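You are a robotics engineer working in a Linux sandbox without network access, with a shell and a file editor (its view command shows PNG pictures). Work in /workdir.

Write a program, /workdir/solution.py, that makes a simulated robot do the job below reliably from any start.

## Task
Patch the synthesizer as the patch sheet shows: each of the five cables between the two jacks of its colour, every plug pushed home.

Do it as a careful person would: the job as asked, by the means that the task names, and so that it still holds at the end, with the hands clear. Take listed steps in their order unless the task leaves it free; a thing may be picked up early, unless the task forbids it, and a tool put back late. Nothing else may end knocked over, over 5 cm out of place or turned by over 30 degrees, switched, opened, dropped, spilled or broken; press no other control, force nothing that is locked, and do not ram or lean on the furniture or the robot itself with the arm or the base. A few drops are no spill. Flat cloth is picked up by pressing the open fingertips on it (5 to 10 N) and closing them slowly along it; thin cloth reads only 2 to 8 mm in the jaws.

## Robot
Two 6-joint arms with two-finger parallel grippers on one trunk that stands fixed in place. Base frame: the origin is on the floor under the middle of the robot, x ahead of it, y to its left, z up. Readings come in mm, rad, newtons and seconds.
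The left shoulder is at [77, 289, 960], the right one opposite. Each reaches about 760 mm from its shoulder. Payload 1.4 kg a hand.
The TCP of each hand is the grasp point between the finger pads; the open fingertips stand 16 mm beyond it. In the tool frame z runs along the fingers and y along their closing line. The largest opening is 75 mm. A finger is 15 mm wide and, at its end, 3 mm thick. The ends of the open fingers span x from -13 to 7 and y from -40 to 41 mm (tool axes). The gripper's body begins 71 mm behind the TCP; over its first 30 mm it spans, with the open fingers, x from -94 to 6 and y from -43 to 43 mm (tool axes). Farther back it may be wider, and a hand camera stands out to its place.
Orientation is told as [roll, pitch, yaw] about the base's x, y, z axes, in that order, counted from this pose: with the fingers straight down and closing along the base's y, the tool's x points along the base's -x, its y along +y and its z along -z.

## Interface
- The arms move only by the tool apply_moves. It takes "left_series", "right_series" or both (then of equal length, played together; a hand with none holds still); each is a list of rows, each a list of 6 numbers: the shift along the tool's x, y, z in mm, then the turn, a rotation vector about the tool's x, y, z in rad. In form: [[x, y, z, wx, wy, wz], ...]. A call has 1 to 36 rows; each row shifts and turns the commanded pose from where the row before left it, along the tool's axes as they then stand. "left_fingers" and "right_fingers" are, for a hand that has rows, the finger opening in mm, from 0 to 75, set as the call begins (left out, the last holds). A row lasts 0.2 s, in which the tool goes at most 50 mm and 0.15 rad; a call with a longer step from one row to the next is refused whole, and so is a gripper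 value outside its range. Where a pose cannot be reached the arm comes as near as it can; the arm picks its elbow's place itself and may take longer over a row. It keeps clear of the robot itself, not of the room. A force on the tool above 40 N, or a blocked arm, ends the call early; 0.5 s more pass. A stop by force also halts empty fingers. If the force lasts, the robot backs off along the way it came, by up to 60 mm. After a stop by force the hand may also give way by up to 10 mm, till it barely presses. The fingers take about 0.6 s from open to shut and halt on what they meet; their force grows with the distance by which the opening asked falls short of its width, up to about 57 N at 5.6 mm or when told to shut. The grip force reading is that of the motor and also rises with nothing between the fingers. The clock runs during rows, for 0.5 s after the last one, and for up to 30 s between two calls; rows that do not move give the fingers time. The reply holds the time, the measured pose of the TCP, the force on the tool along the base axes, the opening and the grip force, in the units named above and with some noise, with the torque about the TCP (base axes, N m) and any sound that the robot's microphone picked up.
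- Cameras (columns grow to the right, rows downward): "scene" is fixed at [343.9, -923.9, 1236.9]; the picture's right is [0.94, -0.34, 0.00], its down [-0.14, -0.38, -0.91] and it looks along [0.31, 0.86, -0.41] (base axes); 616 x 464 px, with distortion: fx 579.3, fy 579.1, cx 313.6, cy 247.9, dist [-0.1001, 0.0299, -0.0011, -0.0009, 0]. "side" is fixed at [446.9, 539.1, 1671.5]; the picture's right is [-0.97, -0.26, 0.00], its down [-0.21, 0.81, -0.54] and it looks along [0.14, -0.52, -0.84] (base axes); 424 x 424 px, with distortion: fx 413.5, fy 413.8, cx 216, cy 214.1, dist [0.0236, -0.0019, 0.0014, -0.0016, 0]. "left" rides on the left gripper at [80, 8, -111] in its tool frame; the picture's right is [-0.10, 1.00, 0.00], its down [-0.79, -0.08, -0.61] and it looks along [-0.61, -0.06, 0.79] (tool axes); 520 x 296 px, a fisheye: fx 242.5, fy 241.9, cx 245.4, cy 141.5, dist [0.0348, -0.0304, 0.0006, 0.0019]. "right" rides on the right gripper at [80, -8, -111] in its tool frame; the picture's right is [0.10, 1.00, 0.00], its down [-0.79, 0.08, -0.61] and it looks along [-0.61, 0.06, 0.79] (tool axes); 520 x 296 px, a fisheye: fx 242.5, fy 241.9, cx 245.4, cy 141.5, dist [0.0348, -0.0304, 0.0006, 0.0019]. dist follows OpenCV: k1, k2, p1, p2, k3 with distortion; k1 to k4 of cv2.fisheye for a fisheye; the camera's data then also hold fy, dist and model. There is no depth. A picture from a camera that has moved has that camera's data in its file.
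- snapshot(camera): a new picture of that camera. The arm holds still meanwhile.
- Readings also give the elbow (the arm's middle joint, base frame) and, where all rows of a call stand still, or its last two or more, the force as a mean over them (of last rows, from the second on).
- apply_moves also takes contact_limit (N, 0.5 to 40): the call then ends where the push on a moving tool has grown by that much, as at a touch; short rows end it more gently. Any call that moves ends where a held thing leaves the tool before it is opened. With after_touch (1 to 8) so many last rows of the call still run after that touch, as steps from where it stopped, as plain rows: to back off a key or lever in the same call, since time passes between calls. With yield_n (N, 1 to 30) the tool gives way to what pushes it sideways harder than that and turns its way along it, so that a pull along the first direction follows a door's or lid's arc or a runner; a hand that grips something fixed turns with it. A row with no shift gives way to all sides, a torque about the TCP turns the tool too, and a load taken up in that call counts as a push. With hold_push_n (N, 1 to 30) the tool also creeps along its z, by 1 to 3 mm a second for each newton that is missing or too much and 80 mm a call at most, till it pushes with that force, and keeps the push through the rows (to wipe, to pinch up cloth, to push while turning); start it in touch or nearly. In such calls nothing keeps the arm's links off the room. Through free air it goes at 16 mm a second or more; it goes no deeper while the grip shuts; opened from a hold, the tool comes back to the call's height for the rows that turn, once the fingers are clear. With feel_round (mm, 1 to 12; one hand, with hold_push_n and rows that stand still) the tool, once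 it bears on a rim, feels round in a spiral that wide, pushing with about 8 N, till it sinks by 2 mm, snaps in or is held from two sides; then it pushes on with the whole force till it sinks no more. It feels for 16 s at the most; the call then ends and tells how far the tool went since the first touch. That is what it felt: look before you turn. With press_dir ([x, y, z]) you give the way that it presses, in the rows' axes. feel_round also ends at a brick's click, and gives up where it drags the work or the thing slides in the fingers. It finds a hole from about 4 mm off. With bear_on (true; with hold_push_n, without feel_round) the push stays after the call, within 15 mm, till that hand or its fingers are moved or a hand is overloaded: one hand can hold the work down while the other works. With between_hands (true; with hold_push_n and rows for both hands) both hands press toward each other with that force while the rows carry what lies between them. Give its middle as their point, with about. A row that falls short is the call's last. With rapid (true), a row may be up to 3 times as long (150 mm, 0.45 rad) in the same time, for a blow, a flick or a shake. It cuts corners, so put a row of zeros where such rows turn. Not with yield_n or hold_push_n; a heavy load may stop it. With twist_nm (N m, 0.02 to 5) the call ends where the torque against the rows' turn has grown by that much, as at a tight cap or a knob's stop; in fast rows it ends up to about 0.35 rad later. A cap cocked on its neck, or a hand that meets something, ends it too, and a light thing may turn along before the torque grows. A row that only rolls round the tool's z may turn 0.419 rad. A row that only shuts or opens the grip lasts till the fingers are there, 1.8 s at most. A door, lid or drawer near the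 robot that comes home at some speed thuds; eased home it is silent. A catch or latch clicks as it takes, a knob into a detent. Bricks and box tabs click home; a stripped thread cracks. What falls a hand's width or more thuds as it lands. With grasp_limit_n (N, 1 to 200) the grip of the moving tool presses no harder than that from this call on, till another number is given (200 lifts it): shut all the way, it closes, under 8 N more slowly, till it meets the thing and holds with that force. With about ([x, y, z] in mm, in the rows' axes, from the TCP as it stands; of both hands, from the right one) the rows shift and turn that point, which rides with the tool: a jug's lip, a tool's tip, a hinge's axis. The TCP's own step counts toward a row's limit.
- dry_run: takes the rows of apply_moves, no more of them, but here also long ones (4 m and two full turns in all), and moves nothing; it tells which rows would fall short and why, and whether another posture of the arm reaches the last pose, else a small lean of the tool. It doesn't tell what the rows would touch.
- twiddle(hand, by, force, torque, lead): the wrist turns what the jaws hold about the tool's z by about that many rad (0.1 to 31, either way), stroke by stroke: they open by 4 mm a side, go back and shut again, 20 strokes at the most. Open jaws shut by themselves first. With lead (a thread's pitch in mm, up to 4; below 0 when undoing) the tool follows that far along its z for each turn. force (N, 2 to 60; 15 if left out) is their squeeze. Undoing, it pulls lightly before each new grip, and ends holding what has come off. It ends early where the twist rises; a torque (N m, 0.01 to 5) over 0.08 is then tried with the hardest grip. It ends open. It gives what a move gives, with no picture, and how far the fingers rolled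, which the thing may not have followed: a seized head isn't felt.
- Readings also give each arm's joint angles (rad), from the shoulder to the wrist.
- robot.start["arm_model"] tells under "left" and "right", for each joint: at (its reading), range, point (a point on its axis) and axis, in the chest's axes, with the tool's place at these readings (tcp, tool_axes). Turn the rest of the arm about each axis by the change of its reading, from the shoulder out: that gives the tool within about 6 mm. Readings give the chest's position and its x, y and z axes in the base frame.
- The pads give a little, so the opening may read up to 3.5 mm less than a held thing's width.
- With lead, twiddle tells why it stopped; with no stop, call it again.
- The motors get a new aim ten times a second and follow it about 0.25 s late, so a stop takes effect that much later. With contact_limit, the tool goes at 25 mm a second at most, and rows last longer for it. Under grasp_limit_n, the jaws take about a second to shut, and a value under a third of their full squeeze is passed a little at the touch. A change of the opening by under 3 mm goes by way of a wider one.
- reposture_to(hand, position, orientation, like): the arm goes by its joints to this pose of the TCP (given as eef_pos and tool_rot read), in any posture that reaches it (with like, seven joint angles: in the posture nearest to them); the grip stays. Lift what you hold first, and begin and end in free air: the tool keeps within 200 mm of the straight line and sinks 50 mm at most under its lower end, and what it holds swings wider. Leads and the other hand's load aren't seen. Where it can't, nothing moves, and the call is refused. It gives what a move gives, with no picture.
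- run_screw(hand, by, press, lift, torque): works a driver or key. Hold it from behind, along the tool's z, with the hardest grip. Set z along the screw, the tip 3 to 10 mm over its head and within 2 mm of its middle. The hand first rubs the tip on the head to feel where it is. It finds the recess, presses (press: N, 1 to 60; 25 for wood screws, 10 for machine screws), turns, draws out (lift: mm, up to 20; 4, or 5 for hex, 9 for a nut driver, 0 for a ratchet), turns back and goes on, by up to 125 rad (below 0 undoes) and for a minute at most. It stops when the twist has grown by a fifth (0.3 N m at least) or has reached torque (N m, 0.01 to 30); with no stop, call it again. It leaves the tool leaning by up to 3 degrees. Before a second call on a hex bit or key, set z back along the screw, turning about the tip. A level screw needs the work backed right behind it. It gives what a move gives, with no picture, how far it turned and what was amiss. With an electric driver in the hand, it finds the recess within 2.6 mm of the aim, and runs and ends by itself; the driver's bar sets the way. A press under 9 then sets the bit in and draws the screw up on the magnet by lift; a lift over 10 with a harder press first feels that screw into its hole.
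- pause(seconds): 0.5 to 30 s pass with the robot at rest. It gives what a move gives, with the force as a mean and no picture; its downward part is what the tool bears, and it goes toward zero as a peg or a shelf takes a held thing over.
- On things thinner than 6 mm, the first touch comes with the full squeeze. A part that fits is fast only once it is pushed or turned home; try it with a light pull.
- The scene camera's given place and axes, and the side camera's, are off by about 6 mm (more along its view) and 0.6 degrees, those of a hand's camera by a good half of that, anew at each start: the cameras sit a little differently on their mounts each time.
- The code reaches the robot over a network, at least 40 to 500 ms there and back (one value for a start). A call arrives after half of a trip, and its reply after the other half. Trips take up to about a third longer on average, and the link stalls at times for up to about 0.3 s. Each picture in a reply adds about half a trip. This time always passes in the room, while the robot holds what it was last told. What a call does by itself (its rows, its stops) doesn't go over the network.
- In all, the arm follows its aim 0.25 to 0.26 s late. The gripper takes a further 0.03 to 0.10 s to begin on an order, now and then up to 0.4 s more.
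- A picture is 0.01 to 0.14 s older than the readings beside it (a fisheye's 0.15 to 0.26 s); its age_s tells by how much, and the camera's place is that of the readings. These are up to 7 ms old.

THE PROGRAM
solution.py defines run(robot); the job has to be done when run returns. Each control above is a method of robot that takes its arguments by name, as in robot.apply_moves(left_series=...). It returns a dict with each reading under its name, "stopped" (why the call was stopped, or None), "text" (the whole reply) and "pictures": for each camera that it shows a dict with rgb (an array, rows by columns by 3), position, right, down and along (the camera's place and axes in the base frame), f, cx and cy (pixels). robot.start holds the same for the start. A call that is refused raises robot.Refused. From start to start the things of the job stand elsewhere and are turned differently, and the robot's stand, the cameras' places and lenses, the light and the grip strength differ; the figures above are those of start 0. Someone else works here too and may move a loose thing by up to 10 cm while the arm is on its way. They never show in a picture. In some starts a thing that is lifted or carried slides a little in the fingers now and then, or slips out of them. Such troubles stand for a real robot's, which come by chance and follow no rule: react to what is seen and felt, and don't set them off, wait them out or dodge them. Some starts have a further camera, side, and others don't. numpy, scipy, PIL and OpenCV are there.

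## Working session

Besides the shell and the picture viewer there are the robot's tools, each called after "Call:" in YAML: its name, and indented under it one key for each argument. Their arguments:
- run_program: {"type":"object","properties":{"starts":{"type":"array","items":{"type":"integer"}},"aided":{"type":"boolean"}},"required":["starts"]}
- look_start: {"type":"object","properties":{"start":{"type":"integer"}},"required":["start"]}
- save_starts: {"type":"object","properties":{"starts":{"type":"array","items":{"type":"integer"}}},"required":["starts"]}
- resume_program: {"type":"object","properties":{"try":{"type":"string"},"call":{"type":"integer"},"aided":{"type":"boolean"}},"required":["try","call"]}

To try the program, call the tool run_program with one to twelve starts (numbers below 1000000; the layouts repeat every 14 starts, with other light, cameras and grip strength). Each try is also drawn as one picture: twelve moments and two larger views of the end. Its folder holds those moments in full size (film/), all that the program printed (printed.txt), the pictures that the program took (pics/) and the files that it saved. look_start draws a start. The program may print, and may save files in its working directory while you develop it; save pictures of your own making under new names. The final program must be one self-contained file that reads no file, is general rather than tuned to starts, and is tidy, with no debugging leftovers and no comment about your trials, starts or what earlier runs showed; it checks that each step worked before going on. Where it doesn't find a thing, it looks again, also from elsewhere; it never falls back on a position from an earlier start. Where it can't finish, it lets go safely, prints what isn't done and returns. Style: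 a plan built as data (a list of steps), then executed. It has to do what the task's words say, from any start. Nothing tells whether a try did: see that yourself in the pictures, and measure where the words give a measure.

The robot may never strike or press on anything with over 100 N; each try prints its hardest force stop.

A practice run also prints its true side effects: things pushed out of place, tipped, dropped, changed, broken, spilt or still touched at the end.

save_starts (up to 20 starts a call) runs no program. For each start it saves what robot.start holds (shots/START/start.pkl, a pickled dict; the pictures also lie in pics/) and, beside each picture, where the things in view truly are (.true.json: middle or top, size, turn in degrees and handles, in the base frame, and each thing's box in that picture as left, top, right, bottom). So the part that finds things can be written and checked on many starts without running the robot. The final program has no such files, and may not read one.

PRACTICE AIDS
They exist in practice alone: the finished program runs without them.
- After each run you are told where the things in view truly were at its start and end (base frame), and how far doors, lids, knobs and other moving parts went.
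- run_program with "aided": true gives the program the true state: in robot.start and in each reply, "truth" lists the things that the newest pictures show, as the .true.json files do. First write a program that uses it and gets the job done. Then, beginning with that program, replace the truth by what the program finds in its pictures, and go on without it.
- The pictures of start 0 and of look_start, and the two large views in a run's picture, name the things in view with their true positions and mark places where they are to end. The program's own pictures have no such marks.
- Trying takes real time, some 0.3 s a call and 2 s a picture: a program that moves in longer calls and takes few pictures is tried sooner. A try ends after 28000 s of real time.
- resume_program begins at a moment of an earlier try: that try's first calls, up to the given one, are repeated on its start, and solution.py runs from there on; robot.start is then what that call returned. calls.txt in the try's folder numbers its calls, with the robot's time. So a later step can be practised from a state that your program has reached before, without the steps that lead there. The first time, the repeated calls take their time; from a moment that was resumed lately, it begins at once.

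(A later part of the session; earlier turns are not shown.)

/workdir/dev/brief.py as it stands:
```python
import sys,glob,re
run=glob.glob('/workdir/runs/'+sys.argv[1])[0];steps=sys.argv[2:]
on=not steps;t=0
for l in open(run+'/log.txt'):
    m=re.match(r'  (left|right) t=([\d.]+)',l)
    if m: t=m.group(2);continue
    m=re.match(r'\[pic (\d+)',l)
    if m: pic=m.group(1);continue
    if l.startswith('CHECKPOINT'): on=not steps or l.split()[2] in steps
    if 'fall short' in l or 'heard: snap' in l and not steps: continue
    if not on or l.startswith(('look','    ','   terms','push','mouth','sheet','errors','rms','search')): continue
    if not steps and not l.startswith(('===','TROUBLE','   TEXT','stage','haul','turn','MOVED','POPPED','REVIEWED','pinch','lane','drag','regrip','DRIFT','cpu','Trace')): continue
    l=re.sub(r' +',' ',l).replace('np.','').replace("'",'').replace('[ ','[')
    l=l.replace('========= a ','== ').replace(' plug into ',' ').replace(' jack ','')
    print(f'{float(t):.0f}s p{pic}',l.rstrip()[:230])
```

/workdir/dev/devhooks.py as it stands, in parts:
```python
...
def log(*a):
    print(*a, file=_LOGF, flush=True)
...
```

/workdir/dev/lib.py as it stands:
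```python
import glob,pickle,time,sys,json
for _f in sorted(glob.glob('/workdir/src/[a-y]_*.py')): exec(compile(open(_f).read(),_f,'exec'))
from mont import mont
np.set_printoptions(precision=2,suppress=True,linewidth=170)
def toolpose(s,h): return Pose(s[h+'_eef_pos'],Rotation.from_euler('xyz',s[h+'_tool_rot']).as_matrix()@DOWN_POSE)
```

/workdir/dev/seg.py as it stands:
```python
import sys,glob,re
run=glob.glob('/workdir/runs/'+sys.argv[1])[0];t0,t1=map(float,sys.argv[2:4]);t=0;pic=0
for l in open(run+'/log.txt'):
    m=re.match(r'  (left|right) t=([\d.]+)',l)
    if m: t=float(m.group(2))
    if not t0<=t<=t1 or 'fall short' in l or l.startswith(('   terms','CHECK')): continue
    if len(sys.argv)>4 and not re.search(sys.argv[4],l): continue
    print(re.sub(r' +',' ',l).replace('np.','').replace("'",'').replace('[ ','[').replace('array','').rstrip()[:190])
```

View /workdir/start0/pics/000_scene.png

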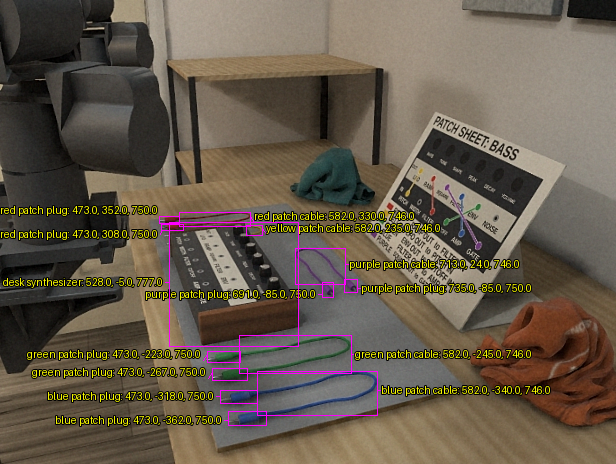

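```bash
cd /workdir; python dev/seg.py 020_start30 1095 1420 '^(==|hold|enter|   INHAND|TROUBLE|grasp|mouth|look|DRIFT|refit|turn|set down|push|regrip)' | cut -c1-170
```

```text
look right (25, ([-0.9, 0.5, 0.1, -0.1, 0. , 0.1]))
hold [33.4 0.3 18.1] was [33.5 -0.7 17.5] lean 74.9 side -0.4 [True_, True_] from [-274.8 -60.5 123.3]
 INHAND tip [34.1 1.1 17.6] model [33.4 0.3 18.1] lean 80.0 ERR [-0.6 0.8 -0.6]
look right (26, ([-0.8, 0.4, 0. , -0.1, 0. , 0.1]))
hold [33.5 0.5 18.5] was [33.4 0.3 18.1] lean 74.2 side -0.5 [True_, True_] from [-274.8 -60. 123.5]
 INHAND tip [33.1 0.7 17.9] model [33.5 0.5 18.5] lean 80.4 ERR [-0.4 0.2 0.5]
enter tip [1.3 0.4 -6.7] [-1.4 -0.1 4.7]
push 5 tip [2.1 2.4 -10.7] [-10. 1.9 11.1] 0
regrip [0.9 -2.4 -1. ]
push 5 tip [3.9 1.5 -14.1] [-3. 0.7 7.3] 0
push 8 tip [3.7 1.7 -20.1] [-6.2 1.6 11.6] 1
========= a red plug into IN jack 3
look left (12, ([-1.4, 1.2, 0.7, 0.1, -0.1, -0.2]))
look left (20, ([0.9, 1.6, -0.3, 0.2, -0. , 0.2]))
grasp left lean 65 roll -20 skew 0 bite 6.0 direct True cost 2.1 room 14.2 open 28.0 deeper 3.7 clutter 0/35
refit by [-0.7 1.6 -0.1] turn 1 evidence 0.88 [1. 1. 0. 0.9]
set down off by [3.3 2.9 0.2 0.5 -1.2 0.2]
 INHAND tip [29.5 2.8 19.7] model [28.3 0. 21. ] lean 76.6 ERR [1.1 3.1 0.3]
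mouth turn 0.0 1.4249590928184144
look right (12, ([-2.2, -0.5, -0.8, -0.2, 0.5, 0.2]))
hold [31.5 0.5 19.2] was [28.3 0. 21. ] lean 73.2 side -0.7 [True_] from [-105.2 -221.7 123.3]
 INHAND tip [30.5 0.2 19.4] model [31.5 0.5 19.2] lean 74.4 ERR [0.6 -0.4 0.8]
look right (25, ([-0.3, 0.3, -0.4, -0.1, 0.1, 0. ]))
hold [31.6 1.2 19.4] was [31.5 0.5 19.2] lean 73.2 side -1.4 [True_, True_] from [-265.8 -108.8 123.1]
 INHAND tip [30.5 0.2 19.4] model [31.6 1.2 19.4] lean 74.4 ERR [0.5 -1. 1. ]
look right (17, ([-0.5, -0.2, -0.5, -0.1, 0. , -0. ]))
hold [30.2 0.8 19. ] was [31.6 1.2 19.4] lean 73.8 side -1.6 [True_, True_] from [-265.2 -108.6 123.8]
 INHAND tip [29.4 1.9 19.8] model [30.2 0.8 19. ] lean 75.6 ERR [1. 1.1 0.5]
enter tip [1.7 1.1 -2.5] [-2.5 0. 6.4]
mouth turn 0.0 1.4808391777920822
look right (21, ([0.5, -1.6, -0.9, -0.2, 0.2, -0. ]))
hold [32.4 1.9 18.2] was [30.2 0.8 19. ] lean 77.1 side -2.5 [True_] from [-90.2 -251. 148.4]
 INHAND tip [30.9 0.8 19.1] model [32.4 1.9 18.2] lean 75.6 ERR [1.2 -1. 1.2]
look right (22, ([1. , -2.1, -0.3, -0.1, -0. , -0.2]))
hold [31.6 0.6 18. ] was [32.4 1.9 18.2] lean 76.6 side -3.6 [True_, True_] from [-268.3 -110. 123.9]
 INHAND tip [30.9 0.8 19.1] model [31.6 0.6 18. ] lean 75.6 ERR [1.3 0.2 0.3]
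look right (13, ([0.8, -1.9, -0.8, -0.1, 0.1, -0.2]))
hold [30.5 1.4 17.9] was [31.6 0.6 18. ] lean 75.9 side -3.7 [True_, True_] from [-268.5 -109.8 123.9]
 INHAND tip [30.5 2.7 18.2] model [30.5 1.4 17.9] lean 80.6 ERR [0.3 1.3 -0.1]
look right (13, ([0.5, -2. , -0.9, -0.2, 0.2, -0.3]))
hold [30.6 0.8 17.8] was [30.5 1.4 17.9] lean 76.2 side -3.6 [True_, True_] from [-268.1 -110.7 123.6]
 INHAND tip [30.3 2.4 17.9] model [30.6 0.8 17.8] lean 79.2 ERR [0.2 1.6 0.1]
look right (13, ([0.4, -1.9, -0.9, -0.2, 0.2, -0.3]))
hold [30.5 1.1 17.8] was [30.6 0.8 17.8] lean 76.0 side -3.6 [True_, True_] from [-268. -110.6 123.6]
 INHAND tip [30.4 1.9 17.5] model [30.5 1.1 17.8] lean 79.2 ERR [-0.2 0.8 0.1]
enter tip [1. 1.3 -2.8] [-7.7 2.3 8.2]
mouth turn 0.0 1.485033577365607
look right (10, ([-1.8, 0.7, 0.2, -0. , 0.2, 0.3]))
hold [30.8 2.9 22.2] was [30.5 1.1 17.8] lean 66.4 side -4.7 [True_] from [-108.7 -223.2 123.9]
 INHAND tip [31.6 1.2 16.8] model [30.8 2.9 22.2] lean 79.7 ERR [-5.4 -1.7 0.6]
look right (20, ([0.2, 0.2, 0.1, 0.1, -0. , -0. ]))
hold [29.8 2.3 21.6] was [30.8 2.9 22.2] lean 66.0 side -7.5 [True_, True_] from [-264.7 -107.3 123.6]
 INHAND tip [30.4 1.1 17.6] model [29.8 2.3 21.6] lean 79.7 ERR [-4.1 -1.1 0.4]
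look right (23, ([-0. , 1.9, 1.6, 0.3, -0.1, 0.3]))
hold [29.5 3.6 21.7] was [29.8 2.3 21.6] lean 65.8 side -7.9 [True_, True_] from [-265. -106.8 122.9]
 INHAND tip [29.6 4.4 18.8] model [29.5 3.6 21.7] lean 77.3 ERR [-2.7 1. 0.9]
look right (25, ([-0.3, 1.3, 1.3, 0.3, -0. , 0.2]))
hold [29.6 2.9 21.9] was [29.5 3.6 21.7] lean 64.8 side -8.0 [True_, True_] from [-264.7 -106.7 122.8]
 INHAND tip [29.8 3.8 17.9] model [29.6 2.9 21.9] lean 77.2 ERR [-3.8 1. 1.3]
look right (25, ([-0.3, 1. , 1.1, 0.3, -0. , 0.2]))
hold [29.3 3.2 21.7] was [29.6 2.9 21.9] lean 65.0 side -8.1 [True_, True_] from [-264.7 -106.5 122.9]
 INHAND tip [30.3 4.4 18.5] model [29.3 3.2 21.7] lean 77.2 ERR [-3.4 1.2 0.3]
enter tip [1.5 0.3 -2.6] [-6.1 2.7 9.6]
mouth turn 0.0 1.382892664075497
look right (11, ([-1.1, 0.5, 0.1, 0.2, 0.2, 0.2]))
hold [31.4 4.1 19.5] was [29.3 3.2 21.7] lean 74.1 side -9.0 [True_] from [-109.9 -222.1 124.3]
 INHAND tip [30. 3.5 17.9] model [31.4 4.1 19.5] lean 77.7 ERR [-0.9 -0.4 2. ]
look right (23, ([0.3, 0.5, -0. , -0.1, 0.1, -0.1]))
hold [29.6 2.2 21.7] was [31.4 4.1 19.5] lean 65.7 side -7.3 [True_, True_] from [-259.2 -75.2 123.6]
 INHAND tip [30. 3.5 17.9] model [29.6 2.2 21.7] lean 77.7 ERR [-3.6 1.4 1. ]
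look right (22, ([-0.1, 0.2, -0.3, -0.1, 0.1, -0.1]))
hold [29. 3.9 22.3] was [29.6 2.2 21.7] lean 65.1 side -7.5 [True_, True_] from [-258.9 -74.9 123.8]
 INHAND tip [29.6 4.8 18.3] model [29. 3.9 22.3] lean 78.0 ERR [-3.9 1.1 1. ]
look right (23, ([-0.2, -0.1, -0.4, -0.1, 0.1, -0.1]))
hold [29.6 4.1 22.4] was [29. 3.9 22.3] lean 65.3 side -7.7 [True_, True_] from [-258.9 -74.9 123.8]
 INHAND tip [29. 4.5 18.9] model [29.6 4.1 22.4] lean 77.4 ERR [-3. 0.6 1.9]
enter tip [1.7 -0.1 -3.1] [-3.6 2.3 7. ]
mouth turn 0.0 1.3869939267973108
look right (15, ([1.1, -0.3, -0.2, 0.3, 0.1, -0. ]))
hold [31.1 4.7 19.7] was [29.6 4.1 22.4] lean 73.7 side -8.3 [True_] from [-115.6 -230.4 125. ]
 INHAND tip [30.9 2.9 18. ] model [31.1 4.7 19.7] lean 78.1 ERR [-1.5 -1.7 1.1]
look right (21, ([0. , 0.8, 0.3, -0.1, 0. , 0. ]))
hold [29.7 2. 21.3] was [31.1 4.7 19.7] lean 66.4 side -6.5 [True_, True_] from [-261.1 -74.5 122.1]
 INHAND tip [30. 2.8 17.6] model [29.7 2. 21.3] lean 78.1 ERR [-3.5 0.9 1.2]
look right (22, ([0.1, 0.5, 0. , -0.1, 0. , -0. ]))
hold [28.9 3.5 22.7] was [29.7 2. 21.3] lean 63.6 side -6.7 [True_, True_] from [-261.1 -74.5 122.3]
 INHAND tip [29.1 4.2 19.1] model [28.9 3.5 22.7] lean 76.7 ERR [-3.3 0.9 1.2]
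look right (21, ([0.2, 0.2, -0.1, -0.1, 0. , -0. ]))
hold [29. 2.8 22.8] was [28.9 3.5 22.7] lean 63.0 side -6.5 [True_, True_] from [-261.1 -74.4 122.3]
 INHAND tip [30.5 3.3 17.9] model [29. 2.8 22.8] lean 77.0 ERR [-5. 0.5 0.7]
look right (23, ([0.2, -0. , -0.1, -0.1, 0. , -0.1]))
hold [29.3 2.4 22.3] was [29. 2.8 22.8] lean 64.3 side -6.5 [True_, True_] from [-261.2 -74.4 122.2]
 INHAND tip [30.8 2.9 17.8] model [29.3 2.4 22.3] lean 76.7 ERR [-4.7 0.6 0.6]
enter tip [2. 0.8 -3.2] [-9. 4.2 12.7]
mouth turn 0.0 1.3817203038091972
look right (11, ([-1.5, 0.8, -0.1, 0.1, 0.2, 0.2]))
hold [31.1 3.8 20.9] was [29.3 2.4 22.3] lean 69.4 side -7.5 [True_] from [-109.4 -223.9 123.1]
 INHAND tip [30.7 2.7 17.3] model [31.1 3.8 20.9] lean 77.3 ERR [-3.1 -0.9 2. ]
look right (22, ([0.2, -0.3, -0.1, -0.1, 0. , -0.1]))
hold [30.9 2.6 20.8] was [31.1 3.8 20.9] lean 68.5 side -6.8 [True_, True_] from [-259.9 -75.1 122.5]
 INHAND tip [30.6 3.7 17.3] model [30.9 2.6 20.8] lean 77.3 ERR [-3. 1.3 1.6]
look right (23, ([0. , -0.5, -0.4, -0.1, 0.1, -0.1]))
hold [29.8 2.9 20.8] was [30.9 2.6 20.8] lean 67.7 side -6.7 [True_, True_] from [-259.7 -75.1 122.5]
 INHAND tip [29.4 4.8 18.4] model [29.8 2.9 20.8] lean 77.8 ERR [-2.1 2. 1. ]
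enter tip [1.2 1.3 -3.8] [-3.7 0.9 7. ]
TROUBLE the pin does not find the jack
set down off by [-0.2 0.6 -1.8 -0.4 -0.5 0.6]
========= a red plug into IN jack 3
look left (17, ([-1.2, -0. , 1.3, -0. , 0.2, -0.1]))
look left (24, ([0.6, 0.9, 0.6, 0.2, -0.1, 0.1]))
grasp left lean 60 roll 0 skew 0 bite 6.0 direct True cost 1.6 room 14.9 open 28.0 deeper 5.9 clutter 0/25
```

```bash
cd /workdir; grep -ln feel_round -r dev | head; cat > dev/t61.py <<'E'
import glob,re,sys,collections
C=collections.Counter()
for f in sorted(glob.glob('/workdir/runs/'+sys.argv[1]+'*/log.txt')):
    seq='';out=[];name=''
    for l in open(f):
        if l.startswith('====='):
            if seq: out.append(name+seq);C[seq]+=1
            seq='';w=l.split();name=w[2][0]+w[-3][0]+w[-1]+':' if 'into' in l else ''
        if l.startswith('enter tip'):
            v=[float(x) for x in re.findall(r'-?\d+\.?\d*(?:e-?\d+)?',l[9:])]
            seq+='+' if v[2]<-4.8 and v[5]<8 else '-'
    if seq: out.append(name+seq);C[seq]+=1
    print(f.split('/')[-2],' '.join(out))
print(C)
E
python dev/t61.py 020; cat src/e_upright.py
```

```text
dev/exp3.py
020_start28 gO5:+ bI5:+ bO4:-+ gI4:+ pI6:+ pO3:+ yO1:+ yI1:+ rO2:+ rI3:+
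020_start29 gO5:-+ bI5:+ bO4:+ gI4:--+ pI6:-+ yO1:+ yI1:+ pI6:+ pO3:+ rO2:+ rI3:+
020_start30 gO5:+ bI5:--+ bO4:+ gI4:--+ pI6:+ pO3:+ yO1:--+ yI1:-+ rO2:+ rI3:------ rI3:---+
020_start33 gO5:+ bI5:+ bO4:+ gI4:+ pI6:+ pO3:+ yO1:-+ yI1:+ rO2:-+ rI3:+
020_start34 gO5:+ bI5:--+ bO4:+ gI4:+ pI6:--+ pO3:+ yO1:-+ yI1:--+ rO2:+ rI3:-+
020_start35 gO5:+ bI5:+ bO4:+ gI4:+ pI6:+ pO3:+ yO1:+ yI1:+ rO2:+ rI3:+
020_start36 gO5:+ bI5:-+ bO4:+ gI4:+ pI6:--+ pO3:------ pO3:+
020_start37 gO5:+ bI5:+ bO4:+ gI4:+ pO3:-+ pI6:+ yO1:+ yI1:--+ rO2:+ rI3:-+
020_start38 gO5:+ bI5:+ bO4:+ gI4:+ pI6:--- pI6:+ pI6:---+ pI6:+ pO3:-+ yO1:+ yI1:+ rO2:+ rI3:-+
020_start39 gO5:+ bI5:+ bO4:+ gI4:------ gI4:+ pI6:------ pI6:+ pO3:-+ yO1:+ yI1:+ rO2:+ rI3:+
020_start41 gO5:+ bI5:+ bO4:+ gI4:+ pI6:+ pO3:+ yO1:+ yI1:-+ rO2:+ rI3:+
020_start54 gO5:-+ bI5:+ bO4:+ gI4:--+ pI6:------ pI6:--+
Counter({'+': 85, '-+': 16, '--+': 11, '------': 5, '---+': 2, '---': 1})


# ---------------------------------------------------------------- measuring an upright plug

class Outline:
    """A picture's part round an upright plug, redrawn to scale with the plug's axis along its columns."""

    RES, HALF = 0.25, 40.
    GRIP_RADIUS, SHAFT_RADIUS = 5.2, 1.5

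    def __init__(self, view, colour, frame, expected):
        """The plug's expected pose, and all later ones, are given in this frame."""
        self.view, self.eye, centre = view, frame.inv() @ view.pose.p, expected @ [0, 0, PIN + 4]
        self.distance, self.along = norm(centre - self.eye), unit(centre - self.eye)
        self.across = unit(np.cross(self.along, expected.R[:, 2]))
        self.up = np.cross(self.across, self.along)
        steps = np.arange(-self.HALF, self.HALF, self.RES)
        points = frame @ (centre + steps[None, :, None] * self.across + steps[:, None, None] * self.up)
        u, v = np.moveaxis(view.project(points).astype(np.float32), -1, 0)
        rgb = cv2.remap(view.rgb.astype(np.float32), u, v, cv2.INTER_CUBIC, borderMode=cv2.BORDER_REPLICATE)
        rgb = cv2.GaussianBlur(2 * rgb - rgb.mean(-1, keepdims=True), (0, 0), .55 * self.distance / view.f[0] / self.RES)
        slopes = [norm(np.gradient(rgb, self.RES, axis=axis)) for axis in (1, 0)]
        self.maps = np.dstack([cv2.remap(view.colour(colour), u, v, cv2.INTER_LINEAR)]
                              + [slope / (slope + 25) for slope in slopes]).astype(np.float32)

    def flat(self, points):
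        way = points - self.eye
        return np.stack([way @ self.across, way @ self.up], -1) * (self.distance / (way @ self.along))[:, None]

    def terms(self, tips, backs):
        """For each of these plugs, how well the picture shows its colour, its sides, its lower edge and its pin."""
        base = self.flat(tips + PIN * backs)
        up = self.flat(tips + (PIN + 1) * backs) - base
        across = unit(up) @ [[0, -1], [1, 0]]
        bulge = abs(self.along @ backs.mean(0)) / np.sqrt(1 - (self.along @ backs.mean(0)) ** 2)

        def read(r, s):
            r, s = np.broadcast_arrays(r, s)
            places = base[:, None] + r.reshape(-1, 1) * across[:, None] + s.reshape(-1, 1) * up[:, None]
            places = ((places + self.HALF) / self.RES).astype(np.float32)
            return np.moveaxis(cv2.remap(self.maps, places[..., 0], places[..., 1], cv2.INTER_LINEAR), -1, 0)

        radius, sides, heights = self.GRIP_RADIUS, np.array([[-1], [1]]), np.arange(1.5, 22, 2.)
        bounded = np.maximum(read(sides * (radius - 2.2), heights)[0] - read(sides * (radius + 2.2), heights)[0], 0)
        flanks = 2 * (read(sides * radius, heights)[1] * np.minimum(1.5 * bounded, 1)).mean(1)
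        r = np.linspace(-4, 4, 7)
        rim = -bulge * np.sqrt(radius ** 2 - r ** 2)
        bounded = np.maximum(read(r, rim + 2.2)[0] - read(r, rim - 2.2)[0], 0)
        bottom = (read(r, rim)[2] * np.minimum(1.5 * bounded, 1)).mean(1)
        shaft = np.linspace(1 - PIN, rim.min() - 1.5, 7)
        pin = read(sides * self.SHAFT_RADIUS, shaft)[1].reshape(len(tips), 2, -1)
        colour = read(np.linspace(-3, 3, 4)[:, None], np.arange(1, 8, 2.))[0].mean(1) - read(r, rim - 3.5)[0].mean(1) / 2
        return np.array([colour, flanks, bottom, np.sqrt(pin[:, 0] * pin[:, 1]).mean(1)])

    def score(self, tips, backs):
        return np.array([.6, 1., .7, .7]) @ self.terms(tips, backs)


def fit_upright(outlines, pose, pivot, spread):
    """The plug's pose that fits the outlines best, and for each whether it shows the plug there.

    The plug is shifted along and turned about the axes of its expected pose by about spread, round a
    point that lies pivot up its axis.
    """
    rng = np.random.default_rng(0)

    def plugs(z):
        shift, tilt = z[:, :3] * spread[:3], z[:, 3:] * spread[3:]
        backs = unit(np.c_[tilt, np.ones(len(z))])
        return pose @ (shift + pivot * (UP - backs)), backs @ pose.R.T

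    z = 1.2 * rng.normal(size=(6000, 5))
    for kept in (200, 100, 60, 40, 30, 20, 20, 20):
        value = sum(outline.score(*plugs(z)) for outline in outlines) - .025 * (z * z).sum(1)
        best = z[np.argsort(-value)[:kept]]
        z = np.vstack([best, np.repeat(best, 1000 // kept, 0) + rng.multivariate_normal(
            np.zeros(5), .5 * np.cov(best.T), 1000 // kept * kept)])
    tip, back = plugs(best.mean(0)[None])
    across = unit(np.cross(back[0], pose.R[:, 0]))
    found = Pose(tip[0], np.array([np.cross(across, back[0]), across, back[0]]).T)
    terms = [outline.terms(tip, back)[:, 0] for outline in outlines]
    log("   terms", *np.round(100 * np.array(terms)))  # DEV
    return found, [colour > .2 and flanks + bottom > .3 for colour, flanks, bottom, _ in terms]
```

```bash
cd /workdir; cat > dev/t62.py <<'E'
import glob,re,sys,collections,numpy as np
np.set_printoptions(precision=1,suppress=True,linewidth=150)
num=lambda s:[float(x) for x in re.findall(r'-?\d+\.?\d*(?:e[-+]?\d+)?',s)]
R=[]
for f in sorted(glob.glob('/workdir/runs/'+sys.argv[1]+'*/log.txt')):
    if any(s in f for s in ('start36','start54')): continue
    k=0;err=None;last=None;prev=None;hold=None
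    for l in open(f):
        if l.startswith('====='):
            k=0;w=l.split();name=w[2][0]+w[-3][0]+w[-1] if 'into' in l else ''
        if 'INHAND' in l: err=num(l.split('ERR')[1]);tl=num(l.split('lean')[1])[0]
        if l.startswith('hold ['): hold=num(l.split('lean')[1])[:2]
        m=re.match(r'  (left|right) t=.*at=(\[.*?\]) err=(\[.*?\]) F=(\[.*?\])',l)
        if m: prev=last;last=(m.group(1),np.array(num(m.group(2))),np.array(num(m.group(3))))
        if l.startswith('enter tip'):
            v=num(l[9:]);ok=v[2]<-4.8 and v[5]<8
            if k==0: R.append((last[0],ok,*err,*v,*(last[1]-prev[1]),*prev[2],tl-hold[0],name,f[-10:-8]))
            k+=1
for hand in ('left','right'):
  for ok in (True,False):
    A=np.array([r[2:-2] for r in R if r[0]==hand and r[1]==ok],float)
    print(hand,ok,len(A));print(' mean ERR',A[:,:3].mean(0),'tip',A[:,3:6].mean(0),'F',A[:,6:9].mean(0),'moved',A[:,9:12].mean(0),'preverr',A[:,12:15].mean(0),A[:,15].mean().round(1))
    print(' std  ERR',A[:,:3].std(0),'tip',A[:,3:6].std(0),'F',A[:,6:9].std(0),'moved',A[:,9:12].std(0),'preverr',A[:,12:15].std(0),A[:,15].std().round(1))
for r in R:
    if not r[1]: print(r[0],r[-2],r[-1],'ERR',np.array(r[2:5]),'tip',np.array(r[5:8]),'F',np.array(r[8:11]),'moved',np.array(r[11:14]),round(r[17],1))
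E
python dev/t62.py 020; cat dev/exp3.py | head -50
```

```text
left True 29
 mean ERR [-0.4  0.4  1. ] tip [-0.1 -0.  -7. ] F [-0.2  0.2  3.2] moved [ -0.   -0.  -12.1] preverr [-0.7  1.  -1.1] 2.0
 std  ERR [0.9 0.5 0.6] tip [0.7 0.7 0.9] F [0.9 0.7 0.7] moved [1.  0.7 1.3] preverr [1.  1.3 1.7] 2.1
left False 15
 mean ERR [1.1 1.2 0.5] tip [ 1.3  0.6 -2.6] F [-3.7  1.2  7.2] moved [ 0.8  0.7 -8. ] preverr [ 0.3  0.8 -1.4] -0.1
 std  ERR [1.3 1.2 0.7] tip [0.6 0.6 0.9] F [1.7 0.8 0.9] moved [0.6 0.8 1.2] preverr [0.8 0.8 1.4] 3.1
right True 50
 mean ERR [-0.4 -0.5  0.8] tip [-0.7 -0.1 -7.7] F [-1.  -0.5  3.5] moved [ -0.5  -0.  -12.8] preverr [-1.  -0.3 -0.7] 1.0
 std  ERR [2.7 1.9 1.4] tip [1.  0.8 1.2] F [1.3 0.9 1.1] moved [1.  0.9 1.4] preverr [0.9 0.8 1.7] 1.9
right False 13
 mean ERR [ 0.7 -2.   0.6] tip [ 1.1 -0.2 -2.6] F [-3.8 -0.9  7. ] moved [ 0.7  0.  -7.6] preverr [-0.3 -0.3 -1.7] 0.1
 std  ERR [2.5 1.5 0.8] tip [0.5 0.6 1. ] F [2.5 0.5 1.6] moved [0.5 1.2 1.3] preverr [1.  0.9 1.3] 4.9
right bO4 28 ERR [ 1.1 -2.   0.4] tip [ 1.8  0.4 -2.5] F [-2.3 -0.6  5.6] moved [ 1.3  0.1 -6.8] 0.2
right gO5 29 ERR [ 0.6 -1.1  0.9] tip [ 1.6 -1.3 -2.6] F [-6.6 -0.7  5.8] moved [ 0.6 -1.4 -7.7] -1.7
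right gI4 29 ERR [ 0.8 -2.9  0.2] tip [ 1.3 -0.7 -2.4] F [-2.5 -0.9  5.7] moved [ 0.6 -1.3 -8.2] -0.5
right pI6 29 ERR [ 0.9 -1.7  0.1] tip [ 0.3 -0.5 -2.4] F [-5.4 -1.   7.6] moved [-0.2 -0.1 -7. ] -0.6
right bI5 30 ERR [1.  0.1 1. ] tip [ 0.8 -0.6 -3.1] F [-7.6 -1.5  9.7] moved [-0.4 -0.5 -9. ] -0.9
right gI4 30 ERR [ 1.1 -1.   0.4] tip [ 1.5 -0.3 -2.6] F [-8.6 -1.2  8.9] moved [ 0.8 -0.7 -7.9] -0.3
left yO1 30 ERR [1.1 2.1 1. ] tip [ 1.8  0.6 -3.2] F [-5.3  0.2  7.1] moved [ 1.5  0.9 -9. ] -1.0
left yI1 30 ERR [3.7 3.4 0.5] tip [ 2.2  1.  -2.6] F [-2.2  0.8  7.1] moved [ 1.4  0.5 -7.5] -8.9
left rI3 30 ERR [1.  1.1 0.5] tip [ 1.7  1.1 -2.5] F [-2.5  0.   6.4] moved [ 0.8  1.2 -8.7] 1.8
left rI3 30 ERR [1.5 0.3 0.5] tip [ 2.7  0.8 -2.2] F [-2.9  1.5  6.5] moved [ 1.2  1.3 -8.5] -0.6
left yO1 33 ERR [0.7 1.  1.2] tip [ 0.8  0.7 -3.9] F [-3.3  1.2  7.7] moved [ 0.3  0.7 -9.3] 0.8
left rO2 33 ERR [-0.3  0.5  0.6] tip [ 1.   0.3 -3.6] F [-2.3  1.   6. ] moved [ 0.9  0.  -9.2] -0.2
right bI5 34 ERR [ 1.3 -0.1  1.4] tip [ 1.7  0.7 -2.2] F [-4.9 -1.5  8.4] moved [ 1.3  2.5 -7.7] -2.3
right pI6 34 ERR [ 2.1 -3.4  0.3] tip [ 1.1 -0.1 -1. ] F [-2.2 -0.6  6.9] moved [ 1.  -0.9 -5.2] -3.2
left yO1 34 ERR [-0.3  0.4  1.1] tip [ 0.8  0.5 -3.7] F [-4.8  1.   5.9] moved [ 0.4  1.2 -9.2] 2.7
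left yI1 34 ERR [ 2.5  2.6 -1. ] tip [ 1.   2.  -0.9] F [-1.3  0.5  6.4] moved [ 0.1  2.5 -5.5] -4.4
left rI3 34 ERR [1.1 1.  0.1] tip [ 2.1  0.3 -1.9] F [-1.5  1.2  6.7] moved [ 1.9  1.2 -7.7] 0.2
left pO3 37 ERR [0.7 1.  0.2] tip [ 1.3 -0.5 -2.6] F [-5.   3.3  8.4] moved [ 1.3 -0.1 -6.3] 1.2
left yI1 37 ERR [3.5 2.2 0.6] tip [ 0.3  0.5 -2.1] F [-6.7  0.5  8.3] moved [-0.2  0.6 -8.1] -2.5
left rI3 37 ERR [ 2.1  1.8 -0.6] tip [ 1.4  0.2 -1.8] F [-3.9  2.   8.3] moved [ 0.9  0.4 -9.3] 2.4
right pI6 38 ERR [ 7.3 -4.8 -1.6] tip [ 1.1  0.8 -0.5] F [-2.  -0.9  7.7] moved [ 0.2  1.  -5.2] -11.3
left pI6 38 ERR [-0.6 -1.9  1.7] tip [ 0.5  0.  -3.6] F [-4.8  1.9  7.2] moved [ 1.1 -1.3 -7.6] 2.8
right pO3 38 ERR [ 0.6 -0.6  1. ] tip [ 0.4 -0.7 -3.8] F [-2.2 -0.7  5.9] moved [ 0.7 -0.4 -7.3] 0.7
left rI3 38 ERR [-0.9  0.3  0.9] tip [ 1.2  0.3 -3.2] F [-6.8  1.7  8.7] moved [ 0.5 -0.1 -8.8] 3.9
right gI4 39 ERR [-0.6 -4.6  0.4] tip [ 1.2 -0.3 -4.3] F [-3.  -0.3  4.3] moved [ 1.1 -0.8 -9.8] 5.0
right pI6 39 ERR [-3.  -1.2  0.8] tip [ 1.1  0.8 -2.2] F [ 0.2 -0.1  5.4] moved [ 1.5  1.2 -7.7] 8.2
right pO3 39 ERR [-3.9 -2.4  2. ] tip [ 0.3 -0.3 -3.9] F [-2.3 -2.   8.5] moved [ 0.6  1.6 -8.9] 8.2
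left yI1 41 ERR [0.5 2.  0.3] tip [ 1.2  1.  -1.6] F [-2.7  1.1  6.7] moved [ 0.5  0.8 -6. ] 0.8
ORDER=[('yellow',[('OUT',0),('IN',0)]),('red',[('OUT',1),('IN',2)]),('green',[('OUT',4),('IN',3)]),('blue',[('OUT',3),('IN',4)]),('purple',[('OUT',2),('IN',5)])]
def press(arm,g,extra=3):
    arm.line(g.tool.shifted(8*g.away),step=12);arm.line(g.tool.shifted(-extra*UP*(g.height<1.5)),step=4,rest=2)
def one(b,colour,jack,relay):
    cams=b.fixed[::-1]
    def loose(ps): return [p for p in ps if not any(norm(p[0]-b.panel@jack_place(j))<16 and p[2]['tilt']<20 for j in b.seated)]
    ps=loose(true_plugs(b,colour,cams+list(HANDS)))
    if not ps: raise Trouble('no plug')
    ps.sort(key=lambda p:-abs((b.panel.inv()@p[0])[1])+(b.panel.inv()@p[0])[0])
    tip,back,_=ps[0]
    g,direct=b.choose_grasp(tip,back,jack)
    if g is None: raise Trouble('no grasp')
    arm=g.arm;other=b.other(arm)
    b.park(other)
    b.travel(arm,g.hover(),fingers=WIDE);b.look(arm)
    press(arm,g);arm.grip(0,5);b.look(arm)
    def held(cams):
        ps=true_plugs(b,colour,cams,lambda ps:any(norm(p[0]-arm.pose.p)<45 for p in ps))
        ps=[p for p in ps if norm(p[0]-arm.pose.p)<45]
        if ps: log('   INHAND tip',arm.pose.inv()@ps[0][0],'model',g.held.p,'lean',np.degrees(np.arctan2(-ps[0][1]@arm.pose.R[:,0],-ps[0][1]@arm.pose.R[:,2])),np.degrees(g.lean))
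        return ps[0] if ps else None
    arm.line(g.hover(),rest=2)
    held([arm.hand])
    if arm.opening<5: raise Trouble('missed')
    if not direct or (relay and g.lean>STEEP+.1):
        anchor=[b.panel@jack_place(j) for j,c in b.seated.items() if c==colour]
        others=[p[0]+24*p[1] for c in COLOURS for p in _ALL.get(c,[]) if c not in b.seated.values() and norm(p[0]-tip)>10]
        lay,take=b.choose_stage(g,jack,anchor[0] if anchor else None,others)
        if lay is None: raise Trouble('no stage')
        b.travel(arm,lay.hover(),load=g.held.p)
        press(arm,lay,1);held([arm.hand])
        arm.grip(NARROW,4);held([arm.hand])
        if take.arm is not arm: raise Trouble('other arm')
        n=int(abs(take.lean-lay.lean)/.07)+1
        arm.play([Grasp(b,arm,lay.plug.p,lay.plug.R[:,2],l).tool.shifted(.5*UP) for l in np.linspace(lay.lean,take.lean,n+1)[1:]]+[take.tool.shifted(-3*UP)],rest=2)
        g=take;held([arm.hand])
        arm.grip(0,5);arm.line(g.hover(),rest=2);held([arm.hand])
    mouth,_=b.seat_pose(arm,g.held,jack)
    at=lambda h:mouth.shifted(h*UP)@g.held.inv()
    log('mouth yaw',np.degrees(azimuth(mouth.R[:,0])))
    b.travel(arm,at(45),load=g.held.p);b.look(arm)
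    lk=b.lookout(other,arm,at(6),mouth.p+12*UP)
    if lk: b.travel(other,lk,fingers=0)
    arm.line(at(12),step=12);arm.settle(at(6))
    p=held([arm.hand]);p2=held([other.hand]+cams);p=p or p2
    if p: log('   BLIND ERROR',p[0]-mouth.p-6*UP)
    down=[float(v) for v in -UP@arm.pose.R]
    arm.settle(at(2),1)
    arm.play([],rest=10,hold_push_n=_F[0],press_dir=down,feel_round=4);log(arm.reply['text'][-600:])
    p=held([other.hand]+cams);b.look(arm)
```

```bash
cd /workdir; python dev/brief.py 020_start36 | cut -c1-175; echo; python dev/brief.py 020_start54 | cut -c1-175
```

```text
131s p21 ========= the purple cable out from behind the synthesizer
131s p21 == green OUT5
230s p30 == blue IN5
342s p41 regrip [0. 1. 0.3]
353s p41 TROUBLE the right arm cannot reach its way
360s p41 == blue IN5
395s p43 regrip [0.6 0. 0.2]
409s p43 regrip [0.8 0.2 0.7]
426s p43 regrip [1. -0.6 1.1]
449s p45 == blue OUT4
518s p51 TROUBLE the plug sits too badly in the hand to reach its
541s p51 stage left at [-23. -312. -45.5] heading 75 rise 0 roll 0 lean 80 room 19 cost 8.2
559s p52 == blue OUT4
648s p59 == green IN4
683s p62  TEXT [stopped in row 1 (left hand): the force on the tool passed its limit at 40 N (the readings are from after the stop); the commanded pose is now the measured one
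684s p62 TROUBLE the left arm was stopped: stopped in row 1 (left hand): the force on the tool passed its limit at 40 N (the readings are from after the stop); the commanded p
691s p62 == green IN4
768s p70 TROUBLE the left arm cannot reach its way
787s p70 stage left at [17. -312. -45.5] heading 90 rise 0 roll 0 lean 82 room 28 cost 3.3
806s p71 == green IN4
886s p80 TROUBLE the left arm cannot reach its way
910s p80 stage left at [17. -312. -45.5] heading 90 rise 0 roll 0 lean 78 room 24 cost 2.8
928s p81 == green IN4
1020s p89 regrip [1. -1.6 0.1]
1030s p89 == purple IN6
1054s p91 turn right at [177. -192. -45.5] heading 90 rise 0 roll 0 lean 110 room 45 to 75 cost 4.2
1054s p91 turn right at [197. -192. -45.5] heading 90 rise 0 roll 0 lean 110 room 25 to 75 cost 4.2
1054s p91 haul left at [37. -277. -45.5] heading -0 rise 0 roll 0 lean 140 room 17 other [37. -347.] cost 5.1
1054s p91 haul right at [39.5 -366.3 -45.5] heading -30 rise 0 roll 0 lean 110 room 46 other [74.5 -305.7] cost 5.1
1054s p91 haul left at [37. -277. -45.5] heading -0 rise 0 roll 0 lean 140 room 17 other [37. -347.] cost 5.1
1054s p91 haul right at [39.5 -366.3 -45.5] heading -30 rise 0 roll 0 lean 110 room 46 other [74.5 -305.7] cost 5.1
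1115s p97 == purple IN6
1261s p112 regrip [0.6 1.5 1.1]
1269s p112 TROUBLE the right arm was stopped: out of reach
1281s p112 == purple IN6
1312s p114 regrip [0.9 -0.8 -0.3]
1323s p114 regrip [0.6 -0.7 0.2]
1336s p114 regrip [0.1 -0.9 -0.5]
1353s p116 == purple OUT3
1572s p145 TROUBLE the pin does not find the
1590s p145 stage right at [17. -360. -45.5] heading 105 rise 0 roll 0 lean 71 room 29 cost 3.7
1606s p146 == purple OUT3
1634s p149 TROUBLE the plugs body is not in the jaws (they read 2.3 mm)
1640s p149 == purple OUT3
1720s p159 regrip [2.7 -0.4 2.9]
1733s p159 == yellow OUT1
1754s p161 turn left at [-3. 144. 10.5] heading 150 rise -20 roll 0 lean 120 room 33 to 60 cost 3.9
1754s p161 turn left at [-23. 144. 15.6] heading 150 rise -35 roll 0 lean 140 room 52 to 60 cost 4.4
1800s p165 TROUBLE the plugs body is not in the jaws (they read 0.0 mm)
1804s p165 cpu 205.534397156

93s p18 ========= the purple cable out from behind the synthesizer
93s p18 == green OUT5
113s p20 turn right at [-23. -72. 6.] heading -90 rise 0 roll 0 lean 120 room 17 to 75 cost 3.4
113s p20 turn right at [-23. -72. 6.] heading -90 rise 0 roll 0 lean 140 room 17 to 75 cost 3.2
236s p33 regrip [-0.9 -0.2 -1.1]
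247s p33 == blue IN5
259s p35 turn right at [-43. 0. 6.] heading 15 rise 0 roll 0 lean 130 room 16 to 75 cost 7.8
259s p35 turn right at [-43. 0. 6.] heading 15 rise 0 roll 0 lean 140 room 17 to 75 cost 8.9
292s p39 TROUBLE the plug is no longer where it was seen
298s p39 == blue IN5
312s p42 turn right at [-23. -120. 15.6] heading -135 rise -35 roll 0 lean 90 room 26 to 60 cost 3.7
379s p47 regrip [-0.5 -0.4 -0.4]
390s p47 == blue OUT4
482s p56 regrip [0.2 -0.1 -0.2]
492s p56 == green IN4
502s p58 turn right at [-43. -264. -41.] heading -165 rise -20 roll 0 lean 100 room 43 to 60 cost 5.2
549s p62 TROUBLE the plugs body is not in the jaws (they read 0.0 mm)
554s p62 == green IN4
564s p64 turn right at [-43. -264. -32.2] heading -165 rise -48 roll 0 lean 130 room 56 to 60 cost 6.2
594s p68 TROUBLE the plug is no longer where it was seen
600s p68 == green IN4
610s p70 turn right at [-43. -264. -35.9] heading -165 rise -35 roll 0 lean 110 room 44 to 60 cost 5.8
610s p70 stage right at [-43. -240. -35.9] heading -165 rise -35 roll 0 lean 110 room 34 cost 11.2
636s p73 == green IN4
784s p89 regrip [-0.1 -0.7 -0.3]
796s p89 == purple IN6
816s p91 stage left at [-3. 96. 6.] heading 15 rise 0 roll 0 lean -40 room 17 cost 8.7
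816s p91 haul right at [-47.7 -312.7 -27.2] heading -45 rise 60 roll 0 lean 70 room 58 other [1.7 -263.3] cost 10.7
816s p91 haul right at [-47.7 -312.7 -27.2] heading -45 rise 60 roll 0 lean 70 room 58 other [1.7 -263.3] cost 10.7
888s p97 == purple IN6
906s p100 turn right at [-63. -288. -32.2] heading -165 rise -48 roll 0 lean 120 room 50 to 60 cost 5.7
952s p106 TROUBLE the right arm cannot reach its way
966s p106 stage right at [-43. -144. 15.6] heading -135 rise -35 roll 0 lean 94 room 35 cost 6.8
986s p107 == purple IN6
1041s p114 TROUBLE the plug sits too badly in the hand to reach its
1054s p114 stage right at [-43. -144. 15.6] heading -135 rise -35 roll 0 lean 96 room 36 cost 6.4
1072s p115 == purple IN6
1306s p147 TROUBLE the pin does not find the
1318s p147 stage right at [-43. -144. 10.5] heading -135 rise -20 roll 0 lean 77 room 22 cost 5.2
1333s p148 == purple IN6
1478s p166 regrip [-0.2 -0.9 -1.5]
1489s p166 == purple OUT3
1540s p172 stage right at [-43. -264. -45.5] heading -165 rise 0 roll 0 lean -60 room 42 cost 9.0
1565s p175 == purple OUT3
1574s p177 stage right at [-63. -264. -45.5] heading -165 rise 0 roll 0 lean -70 room 46 cost 9.3
1600s p180 == purple OUT3
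1612s p182 stage right at [-63. -264. -45.5] heading -165 rise 0 roll 0 lean -70 room 46 cost 9.2
1638s p185 == purple OUT3
1651s p187 stage right at [-63. -264. -45.5] heading -165 rise 0 roll 0 lean -70 room 46 cost 9.3
1677s p190 == purple OUT3
1690s p192 stage right at [-63. -264. -45.5] heading -165 rise 0 roll 0 lean -70 room 46 cost 9.2
1715s p195 == purple OUT3
1727s p197 stage right at [-63. -264. -45.5] heading -165 rise 0 roll 0 lean -70 room 46 cost 9.2
1754s p200 cpu 275.12219654
```

```bash
cd /workdir; python dev/seg.py 020_start54 1489 1680 '^(==|hold|enter|   INHAND|TROUBLE|grasp|mouth|DRIFT|refit|turn|set down|push|regrip|LYING|stage)' | cut -c1-200; python dev/seg.py 020_start54 880 1060 '^(==|hold|enter|   INHAND|TROUBLE|grasp|mouth|DRIFT|refit|turn|set down|push|regrip|LYING|stage)' | cut -c1-200
```

```text
LYING purple [] TRUE [[-43.5 -335.4 -45.5] head -55 rise 0, [-46.1 -120.2 12.5] head 73 rise 89]
LYING purple [] TRUE [[-43.5 -335.4 -45.5] head -55 rise 0, [-46.1 -120.2 12.5] head 73 rise 89]
LYING purple [[-47. -330.6 -45.5] head 124 rise -0 ev 1.6] TRUE [[-43.5 -335.4 -45.5] head -55 rise 0, [-46.1 -120.2 12.5] head 73 rise 89]
grasp right lean -60 roll 0 skew 0 bite 6.0 direct False cost 9.4 room 41.7 open 28.0 deeper 0.0 clutter 0/123
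stage right at [-43. -264. -45.5] heading -165 rise 0 roll 0 lean -60 room 42 cost 9.0
refit by [-0.8 -0.6 -1. ] turn -2 evidence 0.67 [1. 0.9 0. 0.9]
set down off by [-2.3 -2.7 -1.2 -0.1 0.7 -0.4]
 INHAND tip [10.9 0.1 2.7] model [-26. 0. 27.1] lean 127.1 ERR [-43. 10.5 -1.3]
set down off by [0.4 -3.4 -1.4 0. -0.1 -0.6]
========= a purple plug into OUT jack 3
LYING purple [[-61.6 -285.8 -45.5] head 116 rise -0 ev 1.8] TRUE [[-58.6 -291. -45.5] head -63 rise 0, [-46.1 -120.2 12.5] head 73 rise 89]
grasp right lean -70 roll 0 skew 0 bite 6.0 direct False cost 9.2 room 45.9 open 28.0 deeper 0.0 clutter 0/87
stage right at [-63. -264. -45.5] heading -165 rise 0 roll 0 lean -70 room 46 cost 9.3
refit by [-0.2 -0.2 -0.3] turn -1 evidence 0.75 [1. 0.9 0. 0.9]
set down off by [-2.2 -2.8 -1.7 0. 0.8 -0.5]
 INHAND tip [12.4 -0. 2.2] model [-28.3 0. 21.7] lean 120.0 ERR [-42.1 16.4 -0.3]
set down off by [1. -2.2 -1.7 -0.1 -0. -0.5]
========= a purple plug into OUT jack 3
LYING purple [[-72.9 -273.7 -45.5] head 117 rise -0 ev 1.6] TRUE [[-70.6 -278.9 -45.5] head -61 rise 0, [-46.1 -120.2 12.5] head 73 rise 89]
grasp right lean -70 roll 0 skew 0 bite 6.0 direct False cost 9.2 room 45.9 open 28.0 deeper 0.0 clutter 0/107
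stage right at [-63. -264. -45.5] heading -165 rise 0 roll 0 lean -70 room 46 cost 9.2
refit by [-1. -1.1 -0.4] turn -1 evidence 0.76 [1. 1. 0. 0.9]
set down off by [-2.7 -2.3 -1.2 0.1 0.7 -0.5]
 INHAND tip [9.8 2.9 -1.1] model [-28.3 0. 21.7] lean 125.4 ERR [-40.6 17.7 4.4]
set down off by [-0.7 -4.3 -2.1 -0.1 0.3 -0.7]
========= a purple plug into OUT jack 3
LYING purple [[-71.7 -277.5 -45.5] head 122 rise -0 ev 1.6] TRUE [[-68.3 -282.4 -45.5] head -57 rise 0, [-46.1 -120.2 12.5] head 73 rise 89]
grasp right lean -70 roll 0 skew 0 bite 6.0 direct False cost 9.2 room 45.9 open 28.0 deeper 0.0 clutter 0/111
stage right at [-63. -264. -45.5] heading -165 rise 0 roll 0 lean -70 room 46 cost 9.3
refit by [-1.2 -1. -0.4] turn -2 evidence 0.75 [1. 0.9 0. 0.9]
set down off by [-2.2 -3. -1.2 0. 0.7 -0.7]
 INHAND tip [11.6 -0.9 3.6] model [-28.3 0. 21.7] lean 118.1 ERR [-42.3 11.3 -1.3]
set down off by [0.9 -1.6 -0.5 -0.1 -0. -0.5]
========= a purple plug into OUT jack 3
set down off by [1.1 -1.6 1.1 0. -0.3 -0.3]
========= a purple plug into IN jack 6
LYING purple [[-12.2 -225. -45.4] head -85 rise 0 ev 1.9, [-60.2 -335.6 -45.5] head -84 rise 0 ev 1.7] TRUE [[-60.8 -335. -45.5] head -87 rise 0, [-12. -222.6 -45.5] head -86 rise 0]
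grasp right lean 75 roll 15 skew -36 bite 3.9 direct True cost 7.6 room 26.0 open 34.0 deeper 0.0 clutter 0/66
grasp right lean 120 roll 5 skew 0 bite 5.3 direct False cost 7.3 room 22.8 open 28.0 deeper 0.0 clutter 0/70
turn right at [-63. -288. -32.2] heading -165 rise -48 roll 0 lean 120 room 50 to 60 cost 5.7
refit by [2.4 0.9 -0.1] turn 0 evidence 0.83 [1. 1. 0. 0.9]
set down off by [-2.3 -3.5 0.3 -0. 0.3 -0.6]
 INHAND tip [35.1 11.8 15.2] model [29.8 0. 19.8] lean 82.3 ERR [8.5 6.7 8.4]
mouth turn 0.0 1.431011075717126
hold [36. 0.2 13.4] was [29.8 0. 19.8] lean 88.5 side 0.2 [True_] from [-70.4 167.8 139.8]
 INHAND tip [35.8 -4.2 14.9] model [36. 0.2 13.4] lean 82.8 ERR [4.1 -2.2 -0.2]
hold [36.1 -0.2 13.3] was [36. 0.2 13.4] lean 89.0 side 0.2 [True_, True_] from [164.2 112.1 156.4]
 INHAND tip [35.8 -4.2 14.9] model [36.1 -0.2 13.3] lean 82.8 ERR [3.9 -1.8 -0.1]
hold [35.4 1.1 11.6] was [36.1 -0.2 13.3] lean 92.8 side 0.0 [True_, True_] from [164. 111.9 156.3]
 INHAND tip [35.8 -3.1 13.1] model [35.4 1.1 11.6] lean 86.8 ERR [4.2 -1.4 -0.6]
hold [34.9 1.9 10.9] was [35.4 1.1 11.6] lean 94.3 side -0.2 [True_, True_] from [163.9 111.7 156.1]
 INHAND tip [36. -0.7 13.4] model [34.9 1.9 10.9] lean 88.6 ERR [3.6 0.4 -1.2]
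TROUBLE the right arm cannot reach its way
stage right at [-43. -144. 15.6] heading -135 rise -35 roll 0 lean 94 room 35 cost 6.8
set down off by [1. -2.8 -2. -0.6 -0.1 -0.6]
========= a purple plug into IN jack 6
LYING purple [[-39. -143.1 10.7] head -89 rise -16 ev 2.1] TRUE [[-51.9 -346.9 -45.5] head 7 rise 0, [-38.9 -141.9 10.9] head -87 rise -16]
grasp right lean 75 roll 20 skew -12 bite 6.0 direct True cost 6.9 room 9.5 open 30.0 deeper 0.0 clutter 20/263
refit by [0.4 -0. 1.3] turn -1 evidence 0.86 [1. 1. 0. 0.9]
set down off by [0.7 -3.3 0.9 0.5 0.3 -0.7]
 INHAND tip [38.6 5.2 16.4] model [30. 0. 17.3] lean 85.7 ERR [-0.3 7.8 6.3]
mouth turn 0.0 1.4274093297991646
hold [35.5 0.2 15.3] was [30. 0. 17.3] lean 86.6 side 0.4 [True_] from [-70.2 168.3 140.2]
 INHAND tip [36.4 0.3 13.8] model [35.5 0.2 15.3] lean 88.7 ERR [-1.3 -1.2 -0.5]
hold [34.6 2.5 11.4] was [35.5 0.2 15.3] lean 96.4 side -0.7 [True_, True_] from [167.6 114.8 156.5]
 INHAND tip [36.4 0.3 13.8] model [34.6 2.5 11.4] lean 88.7 ERR [2.9 -0.4 -2.4]
TROUBLE the plug sits too badly in the hand to reach its jack
stage right at [-43. -144. 15.6] heading -135 rise -35 roll 0 lean 96 room 36 cost 6.4
```

```bash
cd /workdir; cat dev/show.py; python dev/show.py 020_start54 3 1 171 175 176 178 179 180
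```

```text
from lib import *
import os
def lastrun(st=None):
    return sorted(glob.glob('/workdir/runs/*'+(f'_start{st}' if st is not None else '')),key=os.path.getmtime)[-1]
def load(run,n):
    d=pickle.load(open(f'{run}/v/{n:03d}.pkl','rb'))
    v=View(d['name'],dict(rgb=d['rgb'],position=d['given'][0],right=d['given'][1][:,0],down=d['given'][1][:,1],along=d['given'][1][:,2],f=d['f'][0],fy=d['f'][1],cx=d['c'][0],cy=d['c'][1],dist=d['k'][:5],model='fisheye' if d['fisheye'] else 'radial'))
    v.pose=Pose(*d['pose']);v.clear=np.unpackbits(d['clear'])[:v.clear.size].reshape(v.clear.shape);v.d=d
    return v
def pic(v,n=''):
    im=v.rgb[...,::-1].copy()
    if v.fisheye: im=im[::-1,::-1].copy()
    cv2.putText(im,f'{n} {v.name}',(3,14),0,.5,(0,255,255));return im
if __name__=='__main__':
    run=sys.argv[1] if sys.argv[1].startswith('/') else (lastrun() if sys.argv[1]=='-' else sorted(glob.glob('/workdir/runs/'+sys.argv[1]+'*'))[-1])
    mont([pic(load(run,int(n)),n) for n in sys.argv[4:]],int(sys.argv[2]),float(sys.argv[3]))
```

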